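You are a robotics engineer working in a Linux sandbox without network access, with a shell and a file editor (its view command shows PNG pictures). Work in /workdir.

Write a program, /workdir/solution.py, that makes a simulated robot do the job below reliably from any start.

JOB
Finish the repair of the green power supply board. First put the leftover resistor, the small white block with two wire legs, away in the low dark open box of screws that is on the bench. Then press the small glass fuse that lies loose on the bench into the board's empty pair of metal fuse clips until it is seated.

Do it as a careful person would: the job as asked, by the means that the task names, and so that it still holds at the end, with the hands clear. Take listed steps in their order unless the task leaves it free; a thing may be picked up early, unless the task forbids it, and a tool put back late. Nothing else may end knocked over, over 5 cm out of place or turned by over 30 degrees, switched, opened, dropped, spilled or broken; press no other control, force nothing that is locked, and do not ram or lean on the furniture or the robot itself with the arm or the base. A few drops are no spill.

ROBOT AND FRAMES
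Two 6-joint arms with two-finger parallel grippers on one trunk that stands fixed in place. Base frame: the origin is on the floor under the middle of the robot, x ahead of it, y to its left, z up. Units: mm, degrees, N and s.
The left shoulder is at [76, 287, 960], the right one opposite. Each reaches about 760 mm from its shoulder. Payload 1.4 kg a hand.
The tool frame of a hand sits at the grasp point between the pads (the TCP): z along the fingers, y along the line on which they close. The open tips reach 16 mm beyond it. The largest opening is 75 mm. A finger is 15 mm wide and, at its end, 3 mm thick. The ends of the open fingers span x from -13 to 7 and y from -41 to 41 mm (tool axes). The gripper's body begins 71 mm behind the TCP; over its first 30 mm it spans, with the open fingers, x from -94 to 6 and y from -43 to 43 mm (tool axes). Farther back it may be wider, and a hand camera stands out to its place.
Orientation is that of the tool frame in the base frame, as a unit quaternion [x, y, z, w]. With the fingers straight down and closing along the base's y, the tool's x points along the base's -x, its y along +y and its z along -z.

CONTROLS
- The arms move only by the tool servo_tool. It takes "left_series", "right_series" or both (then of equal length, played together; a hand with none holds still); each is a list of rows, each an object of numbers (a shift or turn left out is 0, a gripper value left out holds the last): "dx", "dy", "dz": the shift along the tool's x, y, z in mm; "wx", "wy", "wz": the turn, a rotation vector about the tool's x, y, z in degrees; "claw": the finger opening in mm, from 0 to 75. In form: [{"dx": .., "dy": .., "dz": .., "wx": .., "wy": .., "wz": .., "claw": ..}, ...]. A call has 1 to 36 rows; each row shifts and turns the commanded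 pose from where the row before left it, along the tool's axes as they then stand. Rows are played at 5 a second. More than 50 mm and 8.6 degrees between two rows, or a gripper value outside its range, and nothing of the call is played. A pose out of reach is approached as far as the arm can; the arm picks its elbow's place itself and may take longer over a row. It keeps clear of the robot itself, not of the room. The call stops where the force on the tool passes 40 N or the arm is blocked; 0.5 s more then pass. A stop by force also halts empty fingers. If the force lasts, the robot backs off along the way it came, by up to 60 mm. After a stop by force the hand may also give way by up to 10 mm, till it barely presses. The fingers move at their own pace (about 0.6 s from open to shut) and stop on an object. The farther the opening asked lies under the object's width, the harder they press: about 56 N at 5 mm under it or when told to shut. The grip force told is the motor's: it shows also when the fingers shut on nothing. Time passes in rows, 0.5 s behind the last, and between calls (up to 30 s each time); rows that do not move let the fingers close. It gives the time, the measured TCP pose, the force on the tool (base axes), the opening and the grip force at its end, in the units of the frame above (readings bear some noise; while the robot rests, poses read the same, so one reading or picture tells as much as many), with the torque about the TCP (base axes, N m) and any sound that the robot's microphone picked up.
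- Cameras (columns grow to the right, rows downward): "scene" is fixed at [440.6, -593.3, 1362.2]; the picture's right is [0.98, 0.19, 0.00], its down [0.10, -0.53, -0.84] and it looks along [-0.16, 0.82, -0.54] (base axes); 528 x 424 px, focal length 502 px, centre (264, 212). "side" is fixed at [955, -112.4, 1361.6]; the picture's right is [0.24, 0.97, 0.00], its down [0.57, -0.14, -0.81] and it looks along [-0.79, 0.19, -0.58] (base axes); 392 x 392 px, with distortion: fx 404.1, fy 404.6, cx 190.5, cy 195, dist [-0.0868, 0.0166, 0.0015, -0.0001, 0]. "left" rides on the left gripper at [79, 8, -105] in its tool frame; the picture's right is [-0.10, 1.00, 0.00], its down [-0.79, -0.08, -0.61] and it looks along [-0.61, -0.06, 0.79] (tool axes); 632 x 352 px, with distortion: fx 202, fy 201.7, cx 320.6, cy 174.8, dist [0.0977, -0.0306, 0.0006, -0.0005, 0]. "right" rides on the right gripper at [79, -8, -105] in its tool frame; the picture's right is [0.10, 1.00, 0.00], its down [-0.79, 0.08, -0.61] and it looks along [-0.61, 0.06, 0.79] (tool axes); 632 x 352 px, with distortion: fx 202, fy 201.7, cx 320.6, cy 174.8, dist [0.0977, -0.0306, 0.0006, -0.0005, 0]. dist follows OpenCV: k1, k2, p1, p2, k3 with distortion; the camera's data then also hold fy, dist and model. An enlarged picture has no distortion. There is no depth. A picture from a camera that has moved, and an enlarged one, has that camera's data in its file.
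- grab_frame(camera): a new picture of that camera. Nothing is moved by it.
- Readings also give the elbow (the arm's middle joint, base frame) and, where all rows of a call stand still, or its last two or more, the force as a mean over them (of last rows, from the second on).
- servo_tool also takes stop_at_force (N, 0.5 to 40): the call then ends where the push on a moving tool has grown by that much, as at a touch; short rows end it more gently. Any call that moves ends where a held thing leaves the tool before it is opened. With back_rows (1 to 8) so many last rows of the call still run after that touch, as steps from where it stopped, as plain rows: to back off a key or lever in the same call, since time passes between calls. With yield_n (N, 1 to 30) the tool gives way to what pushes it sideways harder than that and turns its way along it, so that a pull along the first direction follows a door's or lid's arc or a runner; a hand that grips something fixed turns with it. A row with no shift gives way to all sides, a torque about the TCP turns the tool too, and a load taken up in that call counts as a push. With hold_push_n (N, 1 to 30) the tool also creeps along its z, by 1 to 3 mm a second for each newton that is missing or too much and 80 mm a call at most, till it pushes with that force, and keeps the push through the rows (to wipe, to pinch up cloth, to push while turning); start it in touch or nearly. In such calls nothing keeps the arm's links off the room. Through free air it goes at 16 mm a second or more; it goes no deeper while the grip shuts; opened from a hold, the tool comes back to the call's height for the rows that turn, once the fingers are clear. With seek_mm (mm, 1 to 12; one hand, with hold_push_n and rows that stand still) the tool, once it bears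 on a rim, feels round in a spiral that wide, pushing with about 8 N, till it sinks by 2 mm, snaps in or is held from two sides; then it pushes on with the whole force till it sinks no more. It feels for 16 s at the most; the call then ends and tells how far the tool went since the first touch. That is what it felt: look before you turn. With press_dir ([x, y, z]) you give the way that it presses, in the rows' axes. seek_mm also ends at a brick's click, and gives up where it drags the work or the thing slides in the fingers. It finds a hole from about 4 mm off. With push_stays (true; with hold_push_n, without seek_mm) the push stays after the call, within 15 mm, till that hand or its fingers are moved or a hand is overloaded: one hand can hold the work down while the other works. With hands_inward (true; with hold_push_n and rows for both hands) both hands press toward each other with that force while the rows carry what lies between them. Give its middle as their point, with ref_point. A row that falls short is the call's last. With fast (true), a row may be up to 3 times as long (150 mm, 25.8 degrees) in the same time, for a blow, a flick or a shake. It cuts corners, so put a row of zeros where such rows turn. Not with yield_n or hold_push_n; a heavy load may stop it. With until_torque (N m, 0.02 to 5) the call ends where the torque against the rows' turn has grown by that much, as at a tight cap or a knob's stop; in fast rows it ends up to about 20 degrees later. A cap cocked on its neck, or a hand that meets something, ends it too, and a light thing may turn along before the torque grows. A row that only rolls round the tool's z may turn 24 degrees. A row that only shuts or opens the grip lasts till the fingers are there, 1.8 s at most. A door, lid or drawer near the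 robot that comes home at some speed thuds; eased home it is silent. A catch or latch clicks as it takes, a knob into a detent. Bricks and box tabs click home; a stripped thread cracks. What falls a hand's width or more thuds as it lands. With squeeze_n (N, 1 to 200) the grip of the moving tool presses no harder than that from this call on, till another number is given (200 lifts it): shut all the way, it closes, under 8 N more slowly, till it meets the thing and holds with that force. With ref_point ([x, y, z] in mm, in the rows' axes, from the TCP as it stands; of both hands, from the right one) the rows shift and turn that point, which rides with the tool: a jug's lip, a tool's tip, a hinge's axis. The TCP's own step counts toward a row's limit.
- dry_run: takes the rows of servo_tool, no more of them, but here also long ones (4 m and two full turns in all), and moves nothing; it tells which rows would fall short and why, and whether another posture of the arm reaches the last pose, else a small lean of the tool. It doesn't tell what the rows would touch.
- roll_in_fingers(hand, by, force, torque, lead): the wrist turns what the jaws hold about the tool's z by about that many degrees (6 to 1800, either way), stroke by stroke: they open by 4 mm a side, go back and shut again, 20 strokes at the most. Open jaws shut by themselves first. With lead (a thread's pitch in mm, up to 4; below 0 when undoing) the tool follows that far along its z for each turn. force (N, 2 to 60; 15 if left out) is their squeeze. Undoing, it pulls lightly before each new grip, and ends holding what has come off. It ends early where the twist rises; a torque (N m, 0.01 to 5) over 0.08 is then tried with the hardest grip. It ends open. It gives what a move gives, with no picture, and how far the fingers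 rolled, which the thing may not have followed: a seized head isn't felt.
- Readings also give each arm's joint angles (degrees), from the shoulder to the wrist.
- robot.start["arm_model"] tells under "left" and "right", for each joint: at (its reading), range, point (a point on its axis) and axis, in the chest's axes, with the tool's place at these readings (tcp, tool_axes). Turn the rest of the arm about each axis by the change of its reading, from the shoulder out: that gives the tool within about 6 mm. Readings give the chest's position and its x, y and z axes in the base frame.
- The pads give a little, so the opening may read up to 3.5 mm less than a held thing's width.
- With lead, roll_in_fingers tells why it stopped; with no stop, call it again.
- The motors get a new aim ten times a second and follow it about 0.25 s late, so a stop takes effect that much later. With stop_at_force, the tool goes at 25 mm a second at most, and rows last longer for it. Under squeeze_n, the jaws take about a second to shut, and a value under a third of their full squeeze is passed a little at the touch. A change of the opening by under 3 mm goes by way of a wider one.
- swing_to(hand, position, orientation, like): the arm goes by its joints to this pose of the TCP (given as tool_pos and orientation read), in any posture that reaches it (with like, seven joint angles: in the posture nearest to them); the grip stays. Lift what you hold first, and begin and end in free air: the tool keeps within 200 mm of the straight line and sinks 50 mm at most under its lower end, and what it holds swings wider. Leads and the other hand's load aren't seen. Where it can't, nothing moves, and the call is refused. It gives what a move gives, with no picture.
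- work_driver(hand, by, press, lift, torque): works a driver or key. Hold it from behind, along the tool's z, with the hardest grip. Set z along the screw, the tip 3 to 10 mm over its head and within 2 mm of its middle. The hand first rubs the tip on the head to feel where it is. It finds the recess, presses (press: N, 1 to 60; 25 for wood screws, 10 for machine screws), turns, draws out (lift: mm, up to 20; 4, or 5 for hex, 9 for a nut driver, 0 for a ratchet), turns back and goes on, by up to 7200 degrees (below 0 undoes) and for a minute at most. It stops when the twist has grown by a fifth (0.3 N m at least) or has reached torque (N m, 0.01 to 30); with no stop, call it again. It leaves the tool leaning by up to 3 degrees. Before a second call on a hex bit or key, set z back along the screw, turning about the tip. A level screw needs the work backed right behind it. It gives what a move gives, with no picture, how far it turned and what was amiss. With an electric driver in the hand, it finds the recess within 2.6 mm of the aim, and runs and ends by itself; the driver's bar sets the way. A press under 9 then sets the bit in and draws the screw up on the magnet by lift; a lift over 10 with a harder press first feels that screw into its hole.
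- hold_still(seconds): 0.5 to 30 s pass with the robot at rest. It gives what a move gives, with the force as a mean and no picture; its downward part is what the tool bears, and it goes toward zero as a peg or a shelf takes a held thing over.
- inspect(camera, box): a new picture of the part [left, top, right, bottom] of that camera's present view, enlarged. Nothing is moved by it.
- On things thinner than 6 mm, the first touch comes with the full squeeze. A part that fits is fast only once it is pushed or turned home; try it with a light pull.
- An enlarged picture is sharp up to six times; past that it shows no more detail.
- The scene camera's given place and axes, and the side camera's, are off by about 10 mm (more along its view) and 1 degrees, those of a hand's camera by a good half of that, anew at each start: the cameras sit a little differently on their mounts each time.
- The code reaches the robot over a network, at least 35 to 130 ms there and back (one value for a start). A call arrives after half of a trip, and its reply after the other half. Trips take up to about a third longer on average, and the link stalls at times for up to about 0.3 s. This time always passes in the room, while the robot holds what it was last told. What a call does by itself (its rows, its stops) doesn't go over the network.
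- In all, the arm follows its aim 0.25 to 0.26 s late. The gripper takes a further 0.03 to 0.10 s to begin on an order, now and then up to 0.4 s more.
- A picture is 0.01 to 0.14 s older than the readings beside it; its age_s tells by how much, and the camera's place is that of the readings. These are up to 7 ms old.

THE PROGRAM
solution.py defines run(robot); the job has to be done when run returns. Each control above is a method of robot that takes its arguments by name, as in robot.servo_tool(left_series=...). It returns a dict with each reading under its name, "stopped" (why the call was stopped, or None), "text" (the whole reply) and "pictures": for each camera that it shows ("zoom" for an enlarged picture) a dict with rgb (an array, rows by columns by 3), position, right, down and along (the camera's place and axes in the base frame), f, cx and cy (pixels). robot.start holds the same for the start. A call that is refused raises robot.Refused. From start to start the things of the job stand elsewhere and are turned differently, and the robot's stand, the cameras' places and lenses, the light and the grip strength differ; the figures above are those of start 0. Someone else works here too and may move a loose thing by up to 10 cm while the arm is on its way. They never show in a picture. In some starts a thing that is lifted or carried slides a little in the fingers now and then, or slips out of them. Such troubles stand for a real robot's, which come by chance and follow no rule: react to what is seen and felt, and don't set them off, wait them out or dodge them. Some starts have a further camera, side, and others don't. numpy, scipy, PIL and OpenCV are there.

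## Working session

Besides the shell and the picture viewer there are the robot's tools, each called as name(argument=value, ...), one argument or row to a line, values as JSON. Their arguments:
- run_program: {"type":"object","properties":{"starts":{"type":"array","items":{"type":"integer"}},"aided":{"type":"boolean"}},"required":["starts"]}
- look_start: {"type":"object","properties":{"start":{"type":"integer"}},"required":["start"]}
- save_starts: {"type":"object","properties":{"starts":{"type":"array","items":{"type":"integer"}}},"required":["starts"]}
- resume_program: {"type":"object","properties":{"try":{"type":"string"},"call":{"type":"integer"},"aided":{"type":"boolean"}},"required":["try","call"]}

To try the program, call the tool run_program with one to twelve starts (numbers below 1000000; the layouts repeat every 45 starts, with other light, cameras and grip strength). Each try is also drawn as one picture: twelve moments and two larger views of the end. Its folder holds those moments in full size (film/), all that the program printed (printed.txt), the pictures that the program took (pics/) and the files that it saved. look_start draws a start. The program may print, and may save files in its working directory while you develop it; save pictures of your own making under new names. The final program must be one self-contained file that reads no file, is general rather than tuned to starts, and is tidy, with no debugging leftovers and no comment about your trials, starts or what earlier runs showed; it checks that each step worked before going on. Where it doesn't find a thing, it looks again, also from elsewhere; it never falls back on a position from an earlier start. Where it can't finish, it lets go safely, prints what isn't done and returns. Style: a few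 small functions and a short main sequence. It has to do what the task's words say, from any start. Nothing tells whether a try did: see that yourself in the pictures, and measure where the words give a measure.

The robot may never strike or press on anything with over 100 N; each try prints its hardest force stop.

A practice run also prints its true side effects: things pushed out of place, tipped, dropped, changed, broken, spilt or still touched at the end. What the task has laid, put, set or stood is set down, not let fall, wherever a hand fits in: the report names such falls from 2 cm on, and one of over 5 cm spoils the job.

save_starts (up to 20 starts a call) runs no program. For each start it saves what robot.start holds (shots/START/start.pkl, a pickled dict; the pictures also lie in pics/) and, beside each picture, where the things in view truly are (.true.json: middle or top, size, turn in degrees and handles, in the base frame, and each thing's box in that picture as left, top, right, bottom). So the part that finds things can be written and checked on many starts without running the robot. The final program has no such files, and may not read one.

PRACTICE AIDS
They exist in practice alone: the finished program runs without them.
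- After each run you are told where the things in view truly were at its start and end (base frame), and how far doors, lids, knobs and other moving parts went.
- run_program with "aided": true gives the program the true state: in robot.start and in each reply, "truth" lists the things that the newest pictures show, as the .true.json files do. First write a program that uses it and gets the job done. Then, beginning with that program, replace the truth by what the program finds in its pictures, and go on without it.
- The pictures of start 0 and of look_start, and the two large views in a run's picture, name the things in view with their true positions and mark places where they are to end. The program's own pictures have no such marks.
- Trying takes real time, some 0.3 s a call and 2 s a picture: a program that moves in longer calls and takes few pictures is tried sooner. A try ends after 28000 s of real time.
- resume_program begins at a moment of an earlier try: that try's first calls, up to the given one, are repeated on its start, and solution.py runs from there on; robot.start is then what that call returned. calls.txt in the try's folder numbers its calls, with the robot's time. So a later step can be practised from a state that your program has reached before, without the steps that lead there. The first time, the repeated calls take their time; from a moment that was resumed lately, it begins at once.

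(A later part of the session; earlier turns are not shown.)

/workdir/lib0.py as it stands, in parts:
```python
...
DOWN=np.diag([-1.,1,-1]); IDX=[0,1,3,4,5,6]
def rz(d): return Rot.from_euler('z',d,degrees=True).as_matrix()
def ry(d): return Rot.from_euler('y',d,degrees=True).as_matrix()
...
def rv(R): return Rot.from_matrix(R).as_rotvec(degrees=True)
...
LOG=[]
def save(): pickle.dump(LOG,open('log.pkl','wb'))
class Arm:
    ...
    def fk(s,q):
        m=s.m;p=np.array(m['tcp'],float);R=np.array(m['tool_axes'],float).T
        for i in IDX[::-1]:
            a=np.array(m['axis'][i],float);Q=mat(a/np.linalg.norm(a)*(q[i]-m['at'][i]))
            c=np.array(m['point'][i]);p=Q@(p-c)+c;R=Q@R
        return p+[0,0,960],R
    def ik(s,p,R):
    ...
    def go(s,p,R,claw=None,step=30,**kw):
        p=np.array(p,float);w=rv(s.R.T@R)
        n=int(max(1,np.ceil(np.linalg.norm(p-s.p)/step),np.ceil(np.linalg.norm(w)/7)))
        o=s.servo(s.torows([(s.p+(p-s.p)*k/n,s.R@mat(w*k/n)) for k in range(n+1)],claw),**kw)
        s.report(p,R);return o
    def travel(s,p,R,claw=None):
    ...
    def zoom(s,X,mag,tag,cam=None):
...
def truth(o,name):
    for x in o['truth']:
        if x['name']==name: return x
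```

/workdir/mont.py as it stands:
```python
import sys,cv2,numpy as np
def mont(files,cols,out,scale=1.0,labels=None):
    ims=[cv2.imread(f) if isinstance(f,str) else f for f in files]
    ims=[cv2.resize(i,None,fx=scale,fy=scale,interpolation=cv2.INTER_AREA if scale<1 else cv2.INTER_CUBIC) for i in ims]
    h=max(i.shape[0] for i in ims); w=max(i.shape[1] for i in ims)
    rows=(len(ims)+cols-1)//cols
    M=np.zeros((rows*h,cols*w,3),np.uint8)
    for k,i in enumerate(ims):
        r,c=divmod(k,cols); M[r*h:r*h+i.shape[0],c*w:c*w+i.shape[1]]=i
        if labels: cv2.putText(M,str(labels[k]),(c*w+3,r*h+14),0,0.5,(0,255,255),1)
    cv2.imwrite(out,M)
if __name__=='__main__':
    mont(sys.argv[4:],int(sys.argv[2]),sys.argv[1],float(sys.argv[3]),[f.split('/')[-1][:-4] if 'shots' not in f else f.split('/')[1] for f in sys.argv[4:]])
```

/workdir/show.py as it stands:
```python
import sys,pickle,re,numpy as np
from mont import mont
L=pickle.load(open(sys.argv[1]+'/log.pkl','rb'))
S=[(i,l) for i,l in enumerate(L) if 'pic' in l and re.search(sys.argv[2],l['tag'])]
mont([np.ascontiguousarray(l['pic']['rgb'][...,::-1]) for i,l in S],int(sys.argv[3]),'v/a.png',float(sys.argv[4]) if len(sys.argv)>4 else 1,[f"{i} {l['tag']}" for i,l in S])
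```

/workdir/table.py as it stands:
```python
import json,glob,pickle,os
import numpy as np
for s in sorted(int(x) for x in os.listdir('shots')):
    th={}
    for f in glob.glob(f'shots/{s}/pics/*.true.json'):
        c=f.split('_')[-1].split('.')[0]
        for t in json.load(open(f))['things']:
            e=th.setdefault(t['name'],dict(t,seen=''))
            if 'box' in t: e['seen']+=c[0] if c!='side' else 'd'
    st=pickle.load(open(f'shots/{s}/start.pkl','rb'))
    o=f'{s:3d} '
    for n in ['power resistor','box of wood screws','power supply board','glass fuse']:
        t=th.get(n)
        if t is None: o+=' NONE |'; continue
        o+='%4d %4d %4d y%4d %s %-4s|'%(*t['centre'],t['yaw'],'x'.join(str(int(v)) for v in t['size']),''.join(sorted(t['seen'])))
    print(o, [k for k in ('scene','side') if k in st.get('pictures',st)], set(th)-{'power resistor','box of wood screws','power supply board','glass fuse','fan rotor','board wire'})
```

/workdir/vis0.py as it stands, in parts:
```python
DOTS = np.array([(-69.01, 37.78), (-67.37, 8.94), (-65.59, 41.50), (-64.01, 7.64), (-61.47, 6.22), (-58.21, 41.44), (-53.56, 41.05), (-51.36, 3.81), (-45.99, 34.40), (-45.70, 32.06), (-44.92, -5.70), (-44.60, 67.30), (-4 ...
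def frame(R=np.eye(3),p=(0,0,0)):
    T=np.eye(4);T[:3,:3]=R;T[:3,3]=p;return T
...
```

run_program(
  starts=[0],
  aided=true,
)

```text
start 0: the program ran to its end; ended at 52 s after 102 calls; force stops 0; side effects: none; picture: runs/009_start0/film.png
truly, at the start (base frame, mm): power resistor middle [359.0, 149.0, 784.0], turned 105.0 degrees; box of wood screws middle [457.0, 226.0, 806.0], turned -160.0 degrees; power supply board middle [459.0, -29.0, 813.0], turned 40.0 degrees; fan rotor middle [455.0, -25.0, 797.0], turned to -0.0 degrees (shut 0.0, open 360.0); glass fuse middle [440.0, -180.0, 783.0], turned -90.0 degrees; board wire middle [563.0, -7.0, 792.0]; board wire middle [565.0, -16.0, 792.0]
truly, at the end (base frame, mm): power resistor middle [359.0, 149.0, 784.0], turned 105.0 degrees; box of wood screws middle [457.0, 226.0, 806.0], turned -160.0 degrees; power supply board middle [459.0, -29.0, 813.0], turned 40.0 degrees; fan rotor middle [455.0, -25.0, 797.0], turned to -0.0 degrees (shut 0.0, open 360.0); board wire middle [565.0, -16.0, 792.0]; board wire middle [563.0, -7.0, 792.0]; glass fuse middle [440.0, -180.0, 783.0], turned -90.0 degrees; air gun hose middle [727.0, -106.0, 811.0]; iron cord middle [752.0, -211.0, 788.0]; air heat knob middle [816.0, 36.0, 848.0], turned to 0.0 degrees (shut 0.0, open 270.0); air flow knob middle [834.0, -11.0, 848.0], turned to 135.0 degrees (shut 0.0, open 270.0); air switch middle [836.0, 11.0, 809.0], turned to -12.0 degrees (shut -12.0, open 12.0); iron heat knob middle [851.0, -58.0, 848.0], turned to 0.0 degrees (shut 0.0, open 270.0); iron switch middle [850.0, -26.0, 809.0], turned to -12.0 degrees (shut -12.0, open 12.0); right bench drawer middle [531.0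, -375.0, 666.0], slid to 0.0 (shut 0.0, open 300.0); alcohol spray bottle trigger middle [899.0, -200.0, 960.0], turned to -0.0 degrees (shut 0.0, open 20.0)
truly, parts that move: fan rotor turns from 0 (shut) to 360 (open) degrees: -0 at the start, -0 to -0 on the way, -0 at the end; air flow knob turns from 0 (shut) to 270 (open) degrees: 135 at the start, 135 to 135 on the way, 135 at the end; iron heat knob turns from 0 (shut) to 270 (open) degrees: 0 at the start, 0 to 0 on the way, 0 at the end; right bench drawer slides from 0 (shut) to 300 (open) mm: 0 at the start, 0 to 0 on the way, 0 at the end; left bench drawer slides from 0 (shut) to 300 (open) mm: 0 at the start, 0 to 0 on the way, 0 at the end; air heat knob turns from 0 (shut) to 270 (open) degrees: 0 at the start, 0 to 0 on the way, 0 at the end; air switch turns from -12 (shut) to 12 (open) degrees: -12 at the start, -12 to -12 on the way, -12 at the end; iron switch turns from -12 (shut) to 12 (open) degrees: -12 at the start, -12 to -12 on the way, -12 at the end
74] rot [-0.49  0.15 -0.06] [-1.89  3.04  2.49] 33 F [9.1 4.4 1. ]
x cmd [2. 0. 0.] read [ 1.63 -1.86 -7.4 ] true [ -0.94 -19.83  -5.59] rot [-0.71  0.69  0.03] [-2.06  3.56  2.54] 32 F [7.3 5.1 0.3]
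x cmd [0. 0. 0.] read [ 0.33 -1.86 -5.5 ] true [ -1.53 -20.62  -3.75] rot [-0.62  0.46  0.06] [-1.98  3.34  2.46] 32 F [8.8 4.9 2. ]
y cmd [ 0. -2.  0.] read [-1.27 -3.16 -6.2 ] true [ -3.83 -20.87  -4.2 ] rot [-0.65  0.59 -0.08] [-1.99  3.41  2.41] 30 F [-1.4 -0.7 -0.9]
y cmd [ 0. -4.  0.] read [-1.37 -4.36 -6.8 ] true [ -4.17 -21.31  -5.11] rot [-0.64  0.59 -0.19] [-1.98  3.42  2.37] 30 F [7.2 4.5 0.6]
y cmd [ 0. -6.  0.] read [-1.07 -5.56 -7.5 ] true [ -4.19 -22.44  -5.64] rot [-0.64  0.59 -0.19] [-1.92  3.44  2.39] 30 F [ 6.4  4.4 -0.1]
y cmd [ 0. -8.  0.] read [-1.17 -7.66 -6.  ] true [ -4.07 -24.63  -4.14] rot [-0.71  0.45 -0.21] [-2.03  3.27  2.38] 31 F [ 5.7  3.2 -0.4]
y cmd [ 0. -6.  0.] read [-1.27 -7.46 -6.1 ] true [ -4.03 -24.67  -4.08] rot [-0.71  0.45 -0.21] [-2.03  3.26  2.36] 31 F [4.3 2.4 0.4]
y cmd [ 0. -4.  0.] read [-1.37 -6.16 -4.8 ] true [ -3.89 -24.04  -2.99] rot [-0.57  0.36 -0.05] [-1.88  3.17  2.41] 31 F [ 5.2  2.9 -0.9]
y cmd [ 0. -2.  0.] read [-0.17 -5.16 -3.2 ] true [ -1.98 -23.74  -0.81] rot [-0.47  0.04  0.04] [-1.78  2.78  2.43] 31 F [-9.3 -4.8 -1.8]
y cmd [0. 0. 0.] read [ 2.23 -2.76  2.  ] true [  0.63 -21.86   4.34] rot [ 0.02 -0.65  0.07] [-1.31  2.12  2.42] 31 F [-4.5 -3.3 -0.8]
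y cmd [0. 2. 0.] read [ 3.03 -0.66  3.6 ] true [  1.42 -20.15   6.42] rot [ 0.21 -0.84  0.11] [-1.14  1.88  2.45] 32 F [-11.7  -6.9  -1.8]
y cmd [0. 4. 0.] read [2.53 1.74 4.7 ] true [  0.99 -17.76   6.78] rot [ 0.21 -0.84  0.11] [-1.11  1.9   2.43] 32 F [-1.9 -1.9 -0.5]
y cmd [0. 6. 0.] read [2.53 3.04 4.5 ] true [  0.95 -16.46   6.8 ] rot [ 0.28 -0.69  0.13] [-1.08  2.05  2.48] 32 F [-7.2 -3.6 -1.1]
y cmd [0. 8. 0.] read [2.63 5.34 4.7 ] true [  0.93 -14.02   6.63] rot [ 0.32 -0.8   0.13] [-1.03  2.    2.47] 32 F [3.6 0.8 1.4]
y cmd [0. 6. 0.] read [2.73 5.14 4.4 ] true [  0.91 -13.97   6.58] rot [ 0.32 -0.8   0.13] [-1.04  1.98  2.48] 32 F [-0.4 -0.1  1.9]
y cmd [0. 4. 0.] read [1.43 3.04 1.1 ] true [ -0.81 -15.2    3.09] rot [ 0.05 -0.4   0.1 ] [-1.35  2.41  2.55] 32 F [3.6 1.9 1.3]
y cmd [0. 2. 0.] read [ 0.53  1.94 -0.3 ] true [ -2.01 -16.06   1.75] rot [-0.17 -0.11  0.1 ] [-1.54  2.69  2.58] 32 F [3.9 2.5 0.7]
y cmd [0. 0. 0.] read [-0.97  0.24 -4.  ] true [ -3.95 -16.91  -1.97] rot [-0.42  0.29 -0.04] [-1.77  3.15  2.51] 30 F [5.5 3.5 0.5]
```

```bash
cd /workdir; head -2 runs/009_start0/printed.txt; cat > t6.py <<'E'
exec(open('lib0.py').read());exec(open('vis0.py').read())
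L=pickle.load(open('runs/009_start0/log.pkl','rb'))
class R_: start=pickle.load(open('shots/0/start.pkl','rb'))
A=Arm(R_,'right');B=rz(40);R=B@DOWN@ry(-15);clip=np.array([459,-29,815])+B@[14.6,-46.5,0]
t0=None
for l in L[:36]:
    qc=A.ik(l['cmd'],R)[0];qm=A.ik(l['p'],l['R'])[0]
    T=frame(B,clip)@l['tool'];qt=A.ik(T[:3,3],T[:3,:3])[0]
    if t0 is None: t0=qt-qm;q0=qc;c0=l['cmd']
    print(l['tag'],(l['cmd']-c0).round(),'qc',(qc-q0)[IDX],'qm-qc',(qm-qc)[IDX],'true-read',T[:3,3]-l['p'],'F',l['F'])
E
python3 t6.py
```

```text
go [ 250.  450. 1000.] err [-1.5  2.3 -0.5] [0.46 0.46 0.  ] F [3.3 0.3 2.2] w 75.0 q [-33.   2.   0.  99.  80.  91. -33.] None t 2.8
go [500.07 -55.24 870.  ] err [0.63 2.34 5.1 ] [-0.   -0.54 -0.03] F [-11.5  -5.6  -2.2] w 6.1 q [ 29.  53.   0.  50.  61.  88. -10.] None t 5.2
s [0. 0. 0.] qc [0. 0. 0. 0. 0. 0.] qm-qc [ 0.29 -0.12 -0.89  0.54  0.34  0.24] true-read [ -2.87 -17.11   2.48] F [-11.5  -5.6  -2.2]
h [0. 0. 0.] qc [0. 0. 0. 0. 0. 0.] qm-qc [ 0.26 -0.1  -0.94  0.56  0.33  0.21] true-read [ -2.89 -17.1    2.36] F [-5.5 -2.5 -0.5]
z [ 0.  0. -2.] qc [-0.    0.01  0.43 -0.44  0.   -0.  ] qm-qc [ 0.22 -0.22 -0.81  0.2   0.39  0.28] true-read [ -2.76 -16.83   2.52] F [-2.9 -0.9  0.8]
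z [ 0.  0. -4.] qc [ 0.    0.03  0.85 -0.88  0.   -0.  ] qm-qc [ 0.22 -0.14 -1.    0.43  0.37  0.28] true-read [ -2.78 -16.96   2.19] F [1.1 0.4 1.4]
z [ 0.  0. -6.] qc [ 0.    0.06  1.26 -1.32  0.   -0.  ] qm-qc [ 0.23 -0.1  -0.76  0.38  0.32  0.18] true-read [ -2.97 -16.96   2.09] F [1.  1.3 1.8]
z [ 0.  0. -8.] qc [ 0.    0.09  1.66 -1.75  0.   -0.  ] qm-qc [ 0.23 -0.09 -0.95  0.44  0.35  0.29] true-read [ -2.7  -17.02   2.44] F [7.5 4.3 2.2]
z [ 0.  0. -6.] qc [ 0.    0.06  1.26 -1.32  0.   -0.  ] qm-qc [ 0.18 -0.05 -0.2  -0.11  0.29  0.14] true-read [ -3.03 -16.88   2.18] F [-1.8 -1.3  1.2]
z [ 0.  0. -4.] qc [ 0.    0.03  0.85 -0.88  0.   -0.  ] qm-qc [ 0.21  0.04  0.11 -0.26  0.38  0.19] true-read [ -2.76 -17.07   1.98] F [-2.6 -2.3 -2. ]
z [ 0.  0. -2.] qc [-0.    0.01  0.43 -0.44  0.   -0.  ] qm-qc [ 0.2  -0.12  0.81 -0.81  0.39  0.28] true-read [ -2.78 -17.09   1.82] F [-1.8 -0.6 -1. ]
z [0. 0. 0.] qc [0. 0. 0. 0. 0. 0.] qm-qc [ 0.16 -0.12  0.95 -0.82  0.35  0.14] true-read [ -2.79 -17.2    1.76] F [-2.  -0.8 -1.5]
z [0. 0. 2.] qc [-0.   -0.01 -0.44  0.45  0.   -0.  ] qm-qc [ 0.13 -0.13  0.96 -0.73  0.21  0.13] true-read [ -2.71 -16.96   2.15] F [-4.2 -0.2 -1.4]
z [0. 0. 4.] qc [ 0.   -0.01 -0.89  0.9  -0.   -0.  ] qm-qc [ 0.14 -0.1   1.11 -0.77  0.3   0.12] true-read [ -2.75 -16.92   2.04] F [-2.7 -1.5 -1.2]
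z [0. 0. 6.] qc [ 0.   -0.01 -1.35  1.36  0.   -0.  ] qm-qc [ 0.18 -0.1   0.4  -0.4   0.37  0.16] true-read [ -2.73 -17.17   2.11] F [-6.2 -3.3 -2.4]
z [0. 0. 8.] qc [ 0.    0.   -1.82  1.82  0.   -0.  ] qm-qc [ 0.19 -0.15  0.84 -0.57  0.33  0.16] true-read [ -2.6  -17.14   1.92] F [-2.7 -2.2 -0.4]
z [0. 0. 6.] qc [ 0.   -0.01 -1.35  1.36  0.   -0.  ] qm-qc [ 0.16 -0.22  0.47 -0.36  0.37  0.14] true-read [ -2.78 -17.1    2.19] F [4.3 3.4 1.3]
z [0. 0. 4.] qc [ 0.   -0.01 -0.89  0.9  -0.   -0.  ] qm-qc [ 0.2  -0.17  0.06 -0.11  0.39  0.17] true-read [ -2.89 -17.3    2.27] F [9.5 5.1 2.3]
z [0. 0. 2.] qc [-0.   -0.01 -0.44  0.45  0.   -0.  ] qm-qc [ 0.13 -0.21  0.56 -0.37  0.23  0.13] true-read [ -2.78 -17.06   1.98] F [3.5 2.8 1.6]
z [0. 0. 0.] qc [0. 0. 0. 0. 0. 0.] qm-qc [ 0.16 -0.01  0.53 -0.18  0.29  0.14] true-read [ -2.69 -17.15   2.26] F [5.1 3.7 1.5]
x [-2.  0.  0.] qc [ 0.11 -0.62  1.14 -0.52  0.03  0.11] qm-qc [ 0.09  0.65 -0.1   0.14  0.22  0.08] true-read [ -2.71 -17.73   1.98] F [7.6 4.4 1.2]
x [-4.  0.  0.] qc [ 0.22 -1.22  2.24 -1.03  0.06  0.22] qm-qc [ 0.08  0.38  0.85 -0.52  0.32  0.04] true-read [ -2.35 -17.89   1.9 ] F [7.  2.9 1. ]
x [-6.  0.  0.] qc [ 0.34 -1.81  3.31 -1.52  0.09  0.32] qm-qc [-0.    0.53  0.58 -0.4   0.3  -0.03] true-read [ -2.17 -18.46   2.3 ] F [ 0.1  0.2 -0.6]
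x [-8.  0.  0.] qc [ 0.45 -2.38  4.35 -1.99  0.11  0.43] qm-qc [-0.08  1.   -0.42  0.23  0.14 -0.21] true-read [ -2.03 -18.61   1.94] F [7.4 3.1 0.3]
x [-6.  0.  0.] qc [ 0.34 -1.81  3.31 -1.52  0.09  0.32] qm-qc [-0.05  0.48  0.52 -0.17  0.28 -0.04] true-read [ -2.28 -18.02   1.96] F [ 4.1  1.4 -1.4]
x [-4.  0.  0.] qc [ 0.22 -1.22  2.24 -1.03  0.06  0.22] qm-qc [ 0.04 -0.36  1.35 -0.86  0.3   0.02] true-read [ -2.23 -17.84   2.1 ] F [-3.8 -2.8 -2. ]
x [-2.  0.  0.] qc [ 0.11 -0.62  1.14 -0.52  0.03  0.11] qm-qc [ 0.03 -0.83  1.27 -0.92  0.16  0.  ] true-read [ -2.67 -16.94   2.18] F [-4.6 -2.6 -1.7]
x [0. 0. 0.] qc [0. 0. 0. 0. 0. 0.] qm-qc [ 0.1  -1.27  1.38 -0.94  0.25  0.18] true-read [ -3.   -16.91   2.37] F [-6.4 -3.2 -0.6]
x [2. 0. 0.] qc [-0.11  0.63 -1.17  0.54 -0.03 -0.11] qm-qc [ 0.14 -1.03  1.22 -0.9   0.35  0.21] true-read [ -2.96 -16.91   2.26] F [-7.7 -3.4 -1.7]
x [4. 0. 0.] qc [-0.22  1.29 -2.38  1.1  -0.06 -0.21] qm-qc [ 0.14 -1.13  1.2  -0.99  0.38  0.2 ] true-read [ -2.79 -16.65   2.34] F [-7.3 -3.9 -0.4]
x [6. 0. 0.] qc [-0.33  1.96 -3.64  1.69 -0.08 -0.32] qm-qc [ 0.13 -1.03  1.02 -0.81  0.36  0.19] true-read [ -3.03 -16.68   2.29] F [-9.7 -5.2 -2.2]
x [8. 0. 0.] qc [-0.44  2.66 -4.94  2.3  -0.11 -0.42] qm-qc [ 0.14 -0.95  0.78 -0.76  0.38  0.2 ] true-read [ -3.   -16.65   1.91] F [-0.1  1.3  1. ]
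x [6. 0. 0.] qc [-0.33  1.96 -3.64  1.69 -0.08 -0.32] qm-qc [ 0.19 -0.03 -0.71  0.17  0.44  0.13] true-read [ -2.48 -17.73   1.91] F [6.9 3.7 1.6]
x [4. 0. 0.] qc [-0.22  1.29 -2.38  1.1  -0.06 -0.21] qm-qc [ 0.02  0.63 -0.64  0.38  0.37 -0.01] true-read [ -2.83 -17.57   1.66] F [9.1 4.4 1. ]
x [2. 0. 0.] qc [-0.11  0.63 -1.17  0.54 -0.03 -0.11] qm-qc [-0.07  1.06 -0.35  0.24  0.25 -0.17] true-read [ -2.56 -17.96   1.81] F [7.3 5.1 0.3]
x [0. 0. 0.] qc [0. 0. 0. 0. 0. 0.] qm-qc [-0.09  0.9  -0.46  0.28  0.27 -0.23] true-read [ -1.85 -18.76   1.75] F [8.8 4.9 2. ]
y [ 0. -2.  0.] qc [-0.2  -0.34  0.62 -0.27 -0.05 -0.19] qm-qc [0.05 0.71 0.05 0.07 0.31 0.06] true-read [ -2.56 -17.7    2.  ] F [-1.4 -0.7 -0.9]
y [ 0. -4.  0.] qc [-0.4  -0.67  1.23 -0.54 -0.1  -0.39] qm-qc [ 0.13  0.81 -0.    0.01  0.35  0.24] true-read [ -2.8  -16.95   1.69] F [7.2 4.5 0.6]
```

```bash
cd /workdir
cat lib0.py vis0.py > solution.py; cat >> solution.py <<'E'
def attitude(A,P,yaws,lean):
    rg=np.array(A.m['range']);best=(1e9,)
    for yaw in yaws:
      R0=rz(yaw)@DOWN@ry(lean)
      for j7 in (-60,60):
        q=np.array([20,50,0,50,65,90,j7],float)
        def f(x):
            qq=q.copy();qq[IDX]=x;a,b=A.fk(qq);w=rv(R0.T@b)
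            return np.r_[(a-P),w[0]*.03,w[1]*.02,w[2]]
        r=least_squares(f,q[IDX],bounds=(rg[IDX,0]+5,rg[IDX,1]-5),max_nfev=40);q[IDX]=r.x
        if r.cost<best[0]: best=(r.cost,A.fk(q)[1])
    return best[1]
def run(robot):
    A=Arm(robot,'right'); L=Arm(robot,'left');T={}
    def note():
        for l in LOG:
            for t in l['truth'] or []: T[t['name']]=t
    for H,y in ((L,200),(A,-170)):
        if H.p[2]<950: H.go(H.p+[-60,0,70],H.R)
        H.travel([280,y,1040],DOWN@ry(-25),claw=75)
    for H,y in ((L,200),(A,-170)): H.zoom([425,y,780],2.5,'survey_'+H.h)
    note()
    for H,n in ((L,'power resistor'),(A,'glass fuse')):
        if n not in T:
            H.zoom([440,-180,780],5,'extra');note()
            if n not in T: continue
        c=np.array(T[n]['centre']);yaw=T[n]['yaw']
        R=attitude(H,c+[0,0,115],(yaw,yaw+180),-10)
        H.travel(c+[0,0,115],R,claw=75)
        X=H.p+H.R@[7,0,16]
        H.zoom(X,4,'tips75_'+H.h)
        H.zoom(c,3,'high_'+H.h);note();c=np.array(T[n]['centre'])
        H.travel(c+[0,0,58],attitude(H,c+[0,0,58],(yaw,yaw+180),-10),claw=26)
        H.zoom(c+[0,0,12],4,'low_'+H.h)
        H.travel(c+[0,0,115],R)
        if H is L:
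            b=T['box of wood screws'];c=np.array(b['centre'])
            H.travel(c+[0,0,100],attitude(H,c+[0,0,100],(b['yaw'],b['yaw']+180),-15),claw=9)
            H.zoom(c+[0,0,10],2,'box')
            H.travel([250,400,1000],DOWN)
    b=T['power supply board'];B=rz(b['yaw']);clip=np.array(b['centre'])+B@[14.6,-46.5,2]
    A.travel(clip+[0,0,80],attitude(A,clip+[0,0,80],(b['yaw'],b['yaw']+180),-15),claw=5)
    A.zoom(clip+B@[0,30,0],2,'board')
    save()
E
```

```text
(no output)
```

run_program(
  starts=[1,3,4,5,7,8,9,11,25,31],
  aided=true,
)

```text
start 1: the program ran to its end; ended at 33 s after 21 calls; force stops 0; side effects: none; picture: runs/010_start1/film.png
truly, at the start (base frame, mm): power resistor middle [424.0, 61.0, 784.0], turned 142.0 degrees; box of wood screws middle [579.0, 188.0, 806.0], turned -82.0 degrees; power supply board middle [587.0, -22.0, 813.0], turned 55.0 degrees; glass fuse middle [490.0, -180.0, 783.0], turned -90.0 degrees; fan rotor middle [582.0, -18.0, 797.0], turned to -0.0 degrees (shut 0.0, open 360.0)
truly, at the end (base frame, mm): power resistor middle [424.0, 61.0, 784.0], turned 142.0 degrees; box of wood screws middle [579.0, 188.0, 806.0], turned -82.0 degrees; power supply board middle [587.0, -22.0, 813.0], turned 55.0 degrees; fan rotor middle [582.0, -18.0, 797.0], turned to -0.0 degrees (shut 0.0, open 360.0); board wire middle [684.0, 21.0, 790.0]; board wire middle [680.0, 29.0, 790.0]; air gun hose middle [777.0, -106.0, 811.0]; glass fuse middle [490.0, -180.0, 783.0], turned -90.0 degrees; air heat knob middle [866.0, 36.0, 848.0], turned to 0.0 degrees (shut 0.0, open 270.0); air flow knob middle [884.0, -11.0, 848.0], turned to 135.0 degrees (shut 0.0, open 270.0); iron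 cord middle [802.0, -211.0, 788.0]; iron heat knob middle [901.0, -58.0, 848.0], turned to 0.0 degrees (shut 0.0, open 270.0); air switch middle [886.0, 11.0, 809.0], turned to -12.0 degrees (shut -12.0, open 12.0); iron switch middle [900.0, -26.0, 809.0], turned to -12.0 degrees (shut -12.0, open 12.0); alcohol spray bottle trigger middle [949.0, -200.0, 960.0], turned to -0.0 degrees (shut 0.0, open 20.0); hot air gun middle [1000.0, -87.0, 896.0], turned 21.0 degrees
truly, parts that move: fan rotor turns from 0 (shut) to 360 (open) degrees: -0 at the start, -0 to -0 on the way, -0 at the end; left bench drawer slides from 0 (shut) to 300 (open) mm: 0 at the start, 0 to 0 on the way, 0 at the end; air heat knob turns from 0 (shut) to 270 (open) degrees: 0 at the start, 0 to 0 on the way, 0 at the end; air flow knob turns from 0 (shut) to 270 (open) degrees: 135 at the start, 135 to 135 on the way, 135 at the end; iron heat knob turns from 0 (shut) to 270 (open) degrees: 0 at the start, 0 to 0 on the way, 0 at the end; right bench drawer slides from 0 (shut) to 300 (open) mm: 0 at the start, 0 to 0 on the way, 0 at the end; air switch turns from -12 (shut) to 12 (open) degrees: -12 at the start, -12 to -12 on the way, -12 at the end; iron switch turns from -12 (shut) to 12 (open) degrees: -12 at the start, -12 to -12 on the way, -12 at the end
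go [ 280.  200. 1040.] err [0.1 0.4 0.2] [-0.3   0.4   0.29] F [ 2.6 -0.2  3.3] w 75.0 q [ 27. -17.   0. 106.  69. 101.  26.] None t 1.4
go [ 280. -170. 1040.] err [ 0.1  0.7 -0.2] [-0.05  0.29  0.22] F [3.  1.6 2.9] w 75.0 q [ 34. -13.   0. 103.  70. 104.  32.] None t 2.8
go [424.  61. 899.] err [0.2 3.  1.6] [ 0.32 -0.54  0.31] F [-9.5  7.6 -1.9] w 75.0 q [33. 38.  0. 71. 61. 90. -4.] None t 5.5
go [424.  61. 842.] err [ 2.2 -3.9  2.2] [-0.19 -0.38 -0.21] F [ 0.2 -0.3  1.1] w 26.0 q [34. 42.  0. 78. 50. 89. -4.] None t 7.3
go [424.  61. 899.] err [ -2.6   1.2 -12.3] [ 0.95  1.17 -0.18] F [ 2.6 -1.5 -2.7] w 26.0 q [34. 40.  0. 71. 61. 89. -5.] None t 8.3
go [579. 188. 906.] err [ 2.3 -1.8 10.6] [-0.59 -1.42  0.07] F [-7.5  0.9 -1.7] w 8.0 q [ 11.  58.   0.  32.  76.  73. -68.] None t 10.6
go [ 250.  400. 1000.] err [3.  1.9 0.2] [-0.34  0.69 -0.57] F [5.  1.1 3.4] w 8.0 q [-23.  -2.   0. 102.  81.  90. -24.] None t 14.1
go [ 490. -180.  898.] err [ 0.2 -1.2  3.7] [-0.14 -0.72  0.14] F [-10.4  -2.1  -1.8] w 75.0 q [ 14.  40.   0.  66.  75. 100. 104.] None t 17.2
go [ 490. -180.  841.] err [ 2.2 -1.6  3.8] [-0.34 -0.31 -1.08] F [2.6 0.3 0.9] w 26.0 q [ 17.  44.   0.  74.  59.  81. -72.] None t 22.6
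go [ 490. -180.  898.] err [ -4.9   3.3 -13.1] [0.67 1.96 1.05] F [ 0.9 -1.2 -0.5] w 26.0 q [ 14.  43.   0.  67.  75.  99. 103.] None t 27.9
go [633.46 -36.71 895.  ] err [ 4.34 -5.59 16.6 ] [ 0.   -1.82 -0.81] F [-4.2 -2.1  0.9] w 5.8 q [ 22.  70.   0.  18.  53.  76. -27.] None t 32.6

start 3: the program ran to its end; ended at 24 s after 22 calls; force stops 0; side effects: none; picture: runs/010_start3/film.png
truly, at the start (base frame, mm): power resistor middle [394.0, 272.0, 784.0], turned 31.0 degrees; box of wood screws middle [539.0, 266.0, 806.0], turned 171.0 degrees; power supply board middle [440.0, 13.0, 813.0], turned 146.0 degrees; glass fuse middle [440.0, -130.0, 783.0], turned -90.0 degrees; right bench drawer middle [531.0, -325.0, 666.0], slid to 0.0 (shut 0.0, open 300.0); board wire middle [388.0, 106.0, 792.0]; board wire middle [396.0, 111.0, 792.0]; fan rotor middle [436.0, 8.0, 797.0], turned to -0.0 degrees (shut 0.0, open 360.0); mobile phone middle [740.0, -425.0, 784.0], turned -165.0 degrees; iron cord middle [752.0, -161.0, 788.0]; air gun hose middle [727.0, -56.0, 811.0]
truly, at the end (base frame, mm): power resistor middle [394.0, 272.0, 784.0], turned 31.0 degrees; box of wood screws middle [539.0, 266.0, 806.0], turned 171.0 degrees; power supply board middle [440.0, 13.0, 813.0], turned 146.0 degrees; fan rotor middle [436.0, 8.0, 797.0], turned to -0.0 degrees (shut 0.0, open 360.0); board wire middle [396.0, 111.0, 792.0]; board wire middle [388.0, 106.0, 792.0]; glass fuse middle [440.0, -130.0, 783.0], turned -90.0 degrees; air gun hose middle [727.0, -56.0, 811.0]; air heat knob middle [816.0, 86.0, 848.0], turned to 0.0 degrees (shut 0.0, open 270.0); air flow knob middle [834.0, 39.0, 848.0], turned to 135.0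 degrees (shut 0.0, open 270.0); iron cord middle [752.0, -161.0, 788.0]; air switch middle [836.0, 61.0, 809.0], turned to -12.0 degrees (shut -12.0, open 12.0); iron switch middle [850.0, 24.0, 809.0], turned to -12.0 degrees (shut -12.0, open 12.0); left bench drawer middle [531.0, 385.0, 666.0], slid to 0.0 (shut 0.0, open 300.0)
truly, parts that move: right bench drawer slides from 0 (shut) to 300 (open) mm: 0 at the start, 0 to 0 on the way, 0 at the end; fan rotor turns from 0 (shut) to 360 (open) degrees: -0 at the start, -0 to -0 on the way, -0 at the end; left bench drawer slides from 0 (shut) to 300 (open) mm: 0 at the start, 0 to 0 on the way, 0 at the end; air heat knob turns from 0 (shut) to 270 (open) degrees: 0 at the start, 0 to 0 on the way, 0 at the end; air switch turns from -12 (shut) to 12 (open) degrees: -12 at the start, -12 to -12 on the way, -12 at the end; air flow knob turns from 0 (shut) to 270 (open) degrees: 135 at the start, 135 to 135 on the way, 135 at the end; iron heat knob turns from 0 (shut) to 270 (open) degrees: 0 at the start, 0 to 0 on the way, 0 at the end; iron switch turns from -12 (shut) to 12 (open) degrees: -12 at the start, -12 to -12 on the way, -12 at the end
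go [ 280.  200. 1040.] err [0.5 0.6 0.7] [0.22 0.4  0.05] F [1.8 0.6 1.5] w 75.0 q [ 28. -17.   0. 105.  69. 101.  26.] None t 1.4
go [ 337.7 -299.9  954.4] err [ 2.   0.1 -0.8] [ 0.   -0.11  0.11] F [ 4.4 -0.5  0.5] w 75.0 q [ 0. 11.  0. 98. 70. 90. -0.] None t 2.8
go [ 280. -170. 1040.] err [0.2 1.9 2.5] [0.34 0.04 0.07] F [ 1.7 -0.4 -0.3] w 75.0 q [ 35. -13.   0. 102.  70. 104.  32.] None t 4.6
go [394. 272. 899.] err [-3.1 -0.7  0.9] [ 0.15 -0.41 -0.87] F [-6.7 -0.6 -0.6] w 75.0 q [  4.  15.   0. 105.  51.  96.  34.] None t 6.9
go [394. 272. 842.] err [ 5.8 -1.4  4.1] [-0.23 -0.67  0.29] F [ 0.6 -0.8  2.6] w 25.6 q [  4.  21.   0. 110.  40.  96.  34.] None t 8.2
go [394. 272. 899.] err [-2.3 -1.5 -9.4] [-0.05  1.29  0.25] F [-4.6  1.2 -2.2] w 25.6 q [  4.  18.   0. 104.  52.  96.  34.] None t 9.3
go [539. 266. 906.] err [ 1.9  4.5 10.4] [ 0.05 -1.27  0.8 ] F [ 2.7 -0.2  0.2] w 9.2 q [ 4. 44.  0. 57. 62. 89. -4.] None t 11.5
go [ 250.  400. 1000.] err [ 2.9  1.2 -0.1] [-0.23  0.23 -0.34] F [3.1 1.4 2. ] w 9.2 q [-23.  -3.   0. 103.  80.  90. -24.] None t 14.5
go [ 440. -130.  898.] err [-5.2 -3.5  0.3] [-0.84  0.09 -0.15] F [-7.2 -2.2 -1.7] w 75.0 q [ 26.  33.   0.  80.  63.  82. -63.] None t 17.6
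go [ 440. -130.  841.] err [3.3 1.6 1. ] [ 0.63 -0.57 -0.05] F [ 4.   2.3 -0.3] w 26.4 q [ 26.  37.   0.  86.  52.  81. -64.] None t 18.9
go [ 440. -130.  898.] err [ -2.1  -0.7 -11.5] [-0.51  1.54  0.05] F [ 0.7 -0.5 -2.5] w 26.4 q [ 26.  35.   0.  78.  63.  81. -64.] None t 20.0
go [453.9   59.71 895.  ] err [ 2.3  -0.51 13.9 ] [ 0.92 -1.13  0.3 ] F [-9.  -8.7 -2.5] w 4.7 q [ 43.  58.   0.  34.  75. 106.  74.] None t 23.9

start 4: the program ran to its end; ended at 31 s after 21 calls; force stops 0; side effects: none; picture: runs/010_start4/film.png
truly, at the start (base frame, mm): power resistor middle [327.0, 90.0, 784.0], turned -28.0 degrees; box of wood screws middle [446.0, 220.0, 806.0], turned 145.0 degrees; power supply board middle [469.0, -74.0, 813.0], turned -23.0 degrees; glass fuse middle [390.0, -230.0, 783.0], turned -90.0 degrees; fan rotor middle [471.0, -68.0, 797.0], turned to -0.0 degrees (shut 0.0, open 360.0); board wire middle [530.0, -162.0, 792.0]; board wire middle [537.0, -156.0, 792.0]; left bench drawer middle [481.0, 285.0, 666.0], slid to 0.0 (shut 0.0, open 300.0); air gun hose middle [677.0, -156.0, 811.0]
truly, at the end (base frame, mm): power resistor middle [327.0, 90.0, 784.0], turned -28.0 degrees; box of wood screws middle [446.0, 220.0, 806.0], turned 145.0 degrees; power supply board middle [469.0, -74.0, 813.0], turned -23.0 degrees; fan rotor middle [471.0, -68.0, 797.0], turned to -0.0 degrees (shut 0.0, open 360.0); board wire middle [530.0, -162.0, 792.0]; board wire middle [537.0, -156.0, 792.0]; glass fuse middle [390.0, -230.0, 783.0], turned -90.0 degrees; air gun hose middle [677.0, -156.0, 811.0]; iron cord middle [702.0, -261.0, 788.0]; air heat knob middle [766.0, -14.0, 848.0], turned to 0.0 degrees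 (shut 0.0, open 270.0); air flow knob middle [784.0, -61.0, 848.0], turned to 135.0 degrees (shut 0.0, open 270.0); air switch middle [786.0, -39.0, 809.0], turned to -12.0 degrees (shut -12.0, open 12.0); iron switch middle [800.0, -76.0, 809.0], turned to -12.0 degrees (shut -12.0, open 12.0); right bench drawer middle [481.0, -425.0, 666.0], slid to 0.0 (shut 0.0, open 300.0); charging plug middle [669.0, -448.0, 784.0], turned -165.0 degrees; alcohol spray bottle trigger middle [849.0, -250.0, 960.0], turned to -0.0 degrees (shut 0.0, open 20.0)
truly, parts that move: fan rotor turns from 0 (shut) to 360 (open) degrees: -0 at the start, -0 to -0 on the way, -0 at the end; left bench drawer slides from 0 (shut) to 300 (open) mm: 0 at the start, 0 to 0 on the way, 0 at the end; air heat knob turns from 0 (shut) to 270 (open) degrees: 0 at the start, 0 to 0 on the way, 0 at the end; air flow knob turns from 0 (shut) to 270 (open) degrees: 135 at the start, 135 to 135 on the way, 135 at the end; right bench drawer slides from 0 (shut) to 300 (open) mm: 0 at the start, 0 to 0 on the way, 0 at the end; alcohol spray bottle trigger turns from 0 (shut) to 20 (open) degrees: -0 at the start, -0 to -0 on the way, -0 at the end; air switch turns from -12 (shut) to 12 (open) degrees: -12 at the start, -12 to -12 on the way, -12 at the end; iron switch turns from -12 (shut) to 12 (open) degrees: -12 at the start, -12 to -12 on the way, -12 at the end
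go [ 280.  200. 1040.] err [ 0.2 -0.8  0. ] [-0.14  0.04  0.09] F [ 2.2 -2.8  4.2] w 75.0 q [ 28. -17.   0. 106.  69. 101.  26.] None t 1.5
go [ 280. -170. 1040.] err [-0.6  0.3  0.3] [ 0.14  0.51 -0.09] F [2.7 1.3 4. ] w 75.0 q [ 34. -13.   0. 103.  70. 104.  32.] None t 2.9
go [327.  90. 899.] err [-0.4  3.8  2. ] [ 0.27 -0.22  0.51] F [-4.1  4.2 -1. ] w 75.0 q [ 37.  17.   0. 103.  51.  92.  10.] None t 5.0
go [327.  90. 842.] err [ 1.9 -2.6  2. ] [-0.45 -0.42 -0.03] F [-0.2  0.8  2.2] w 26.0 q [ 38.  22.   0. 110.  38.  92.  10.] None t 6.8
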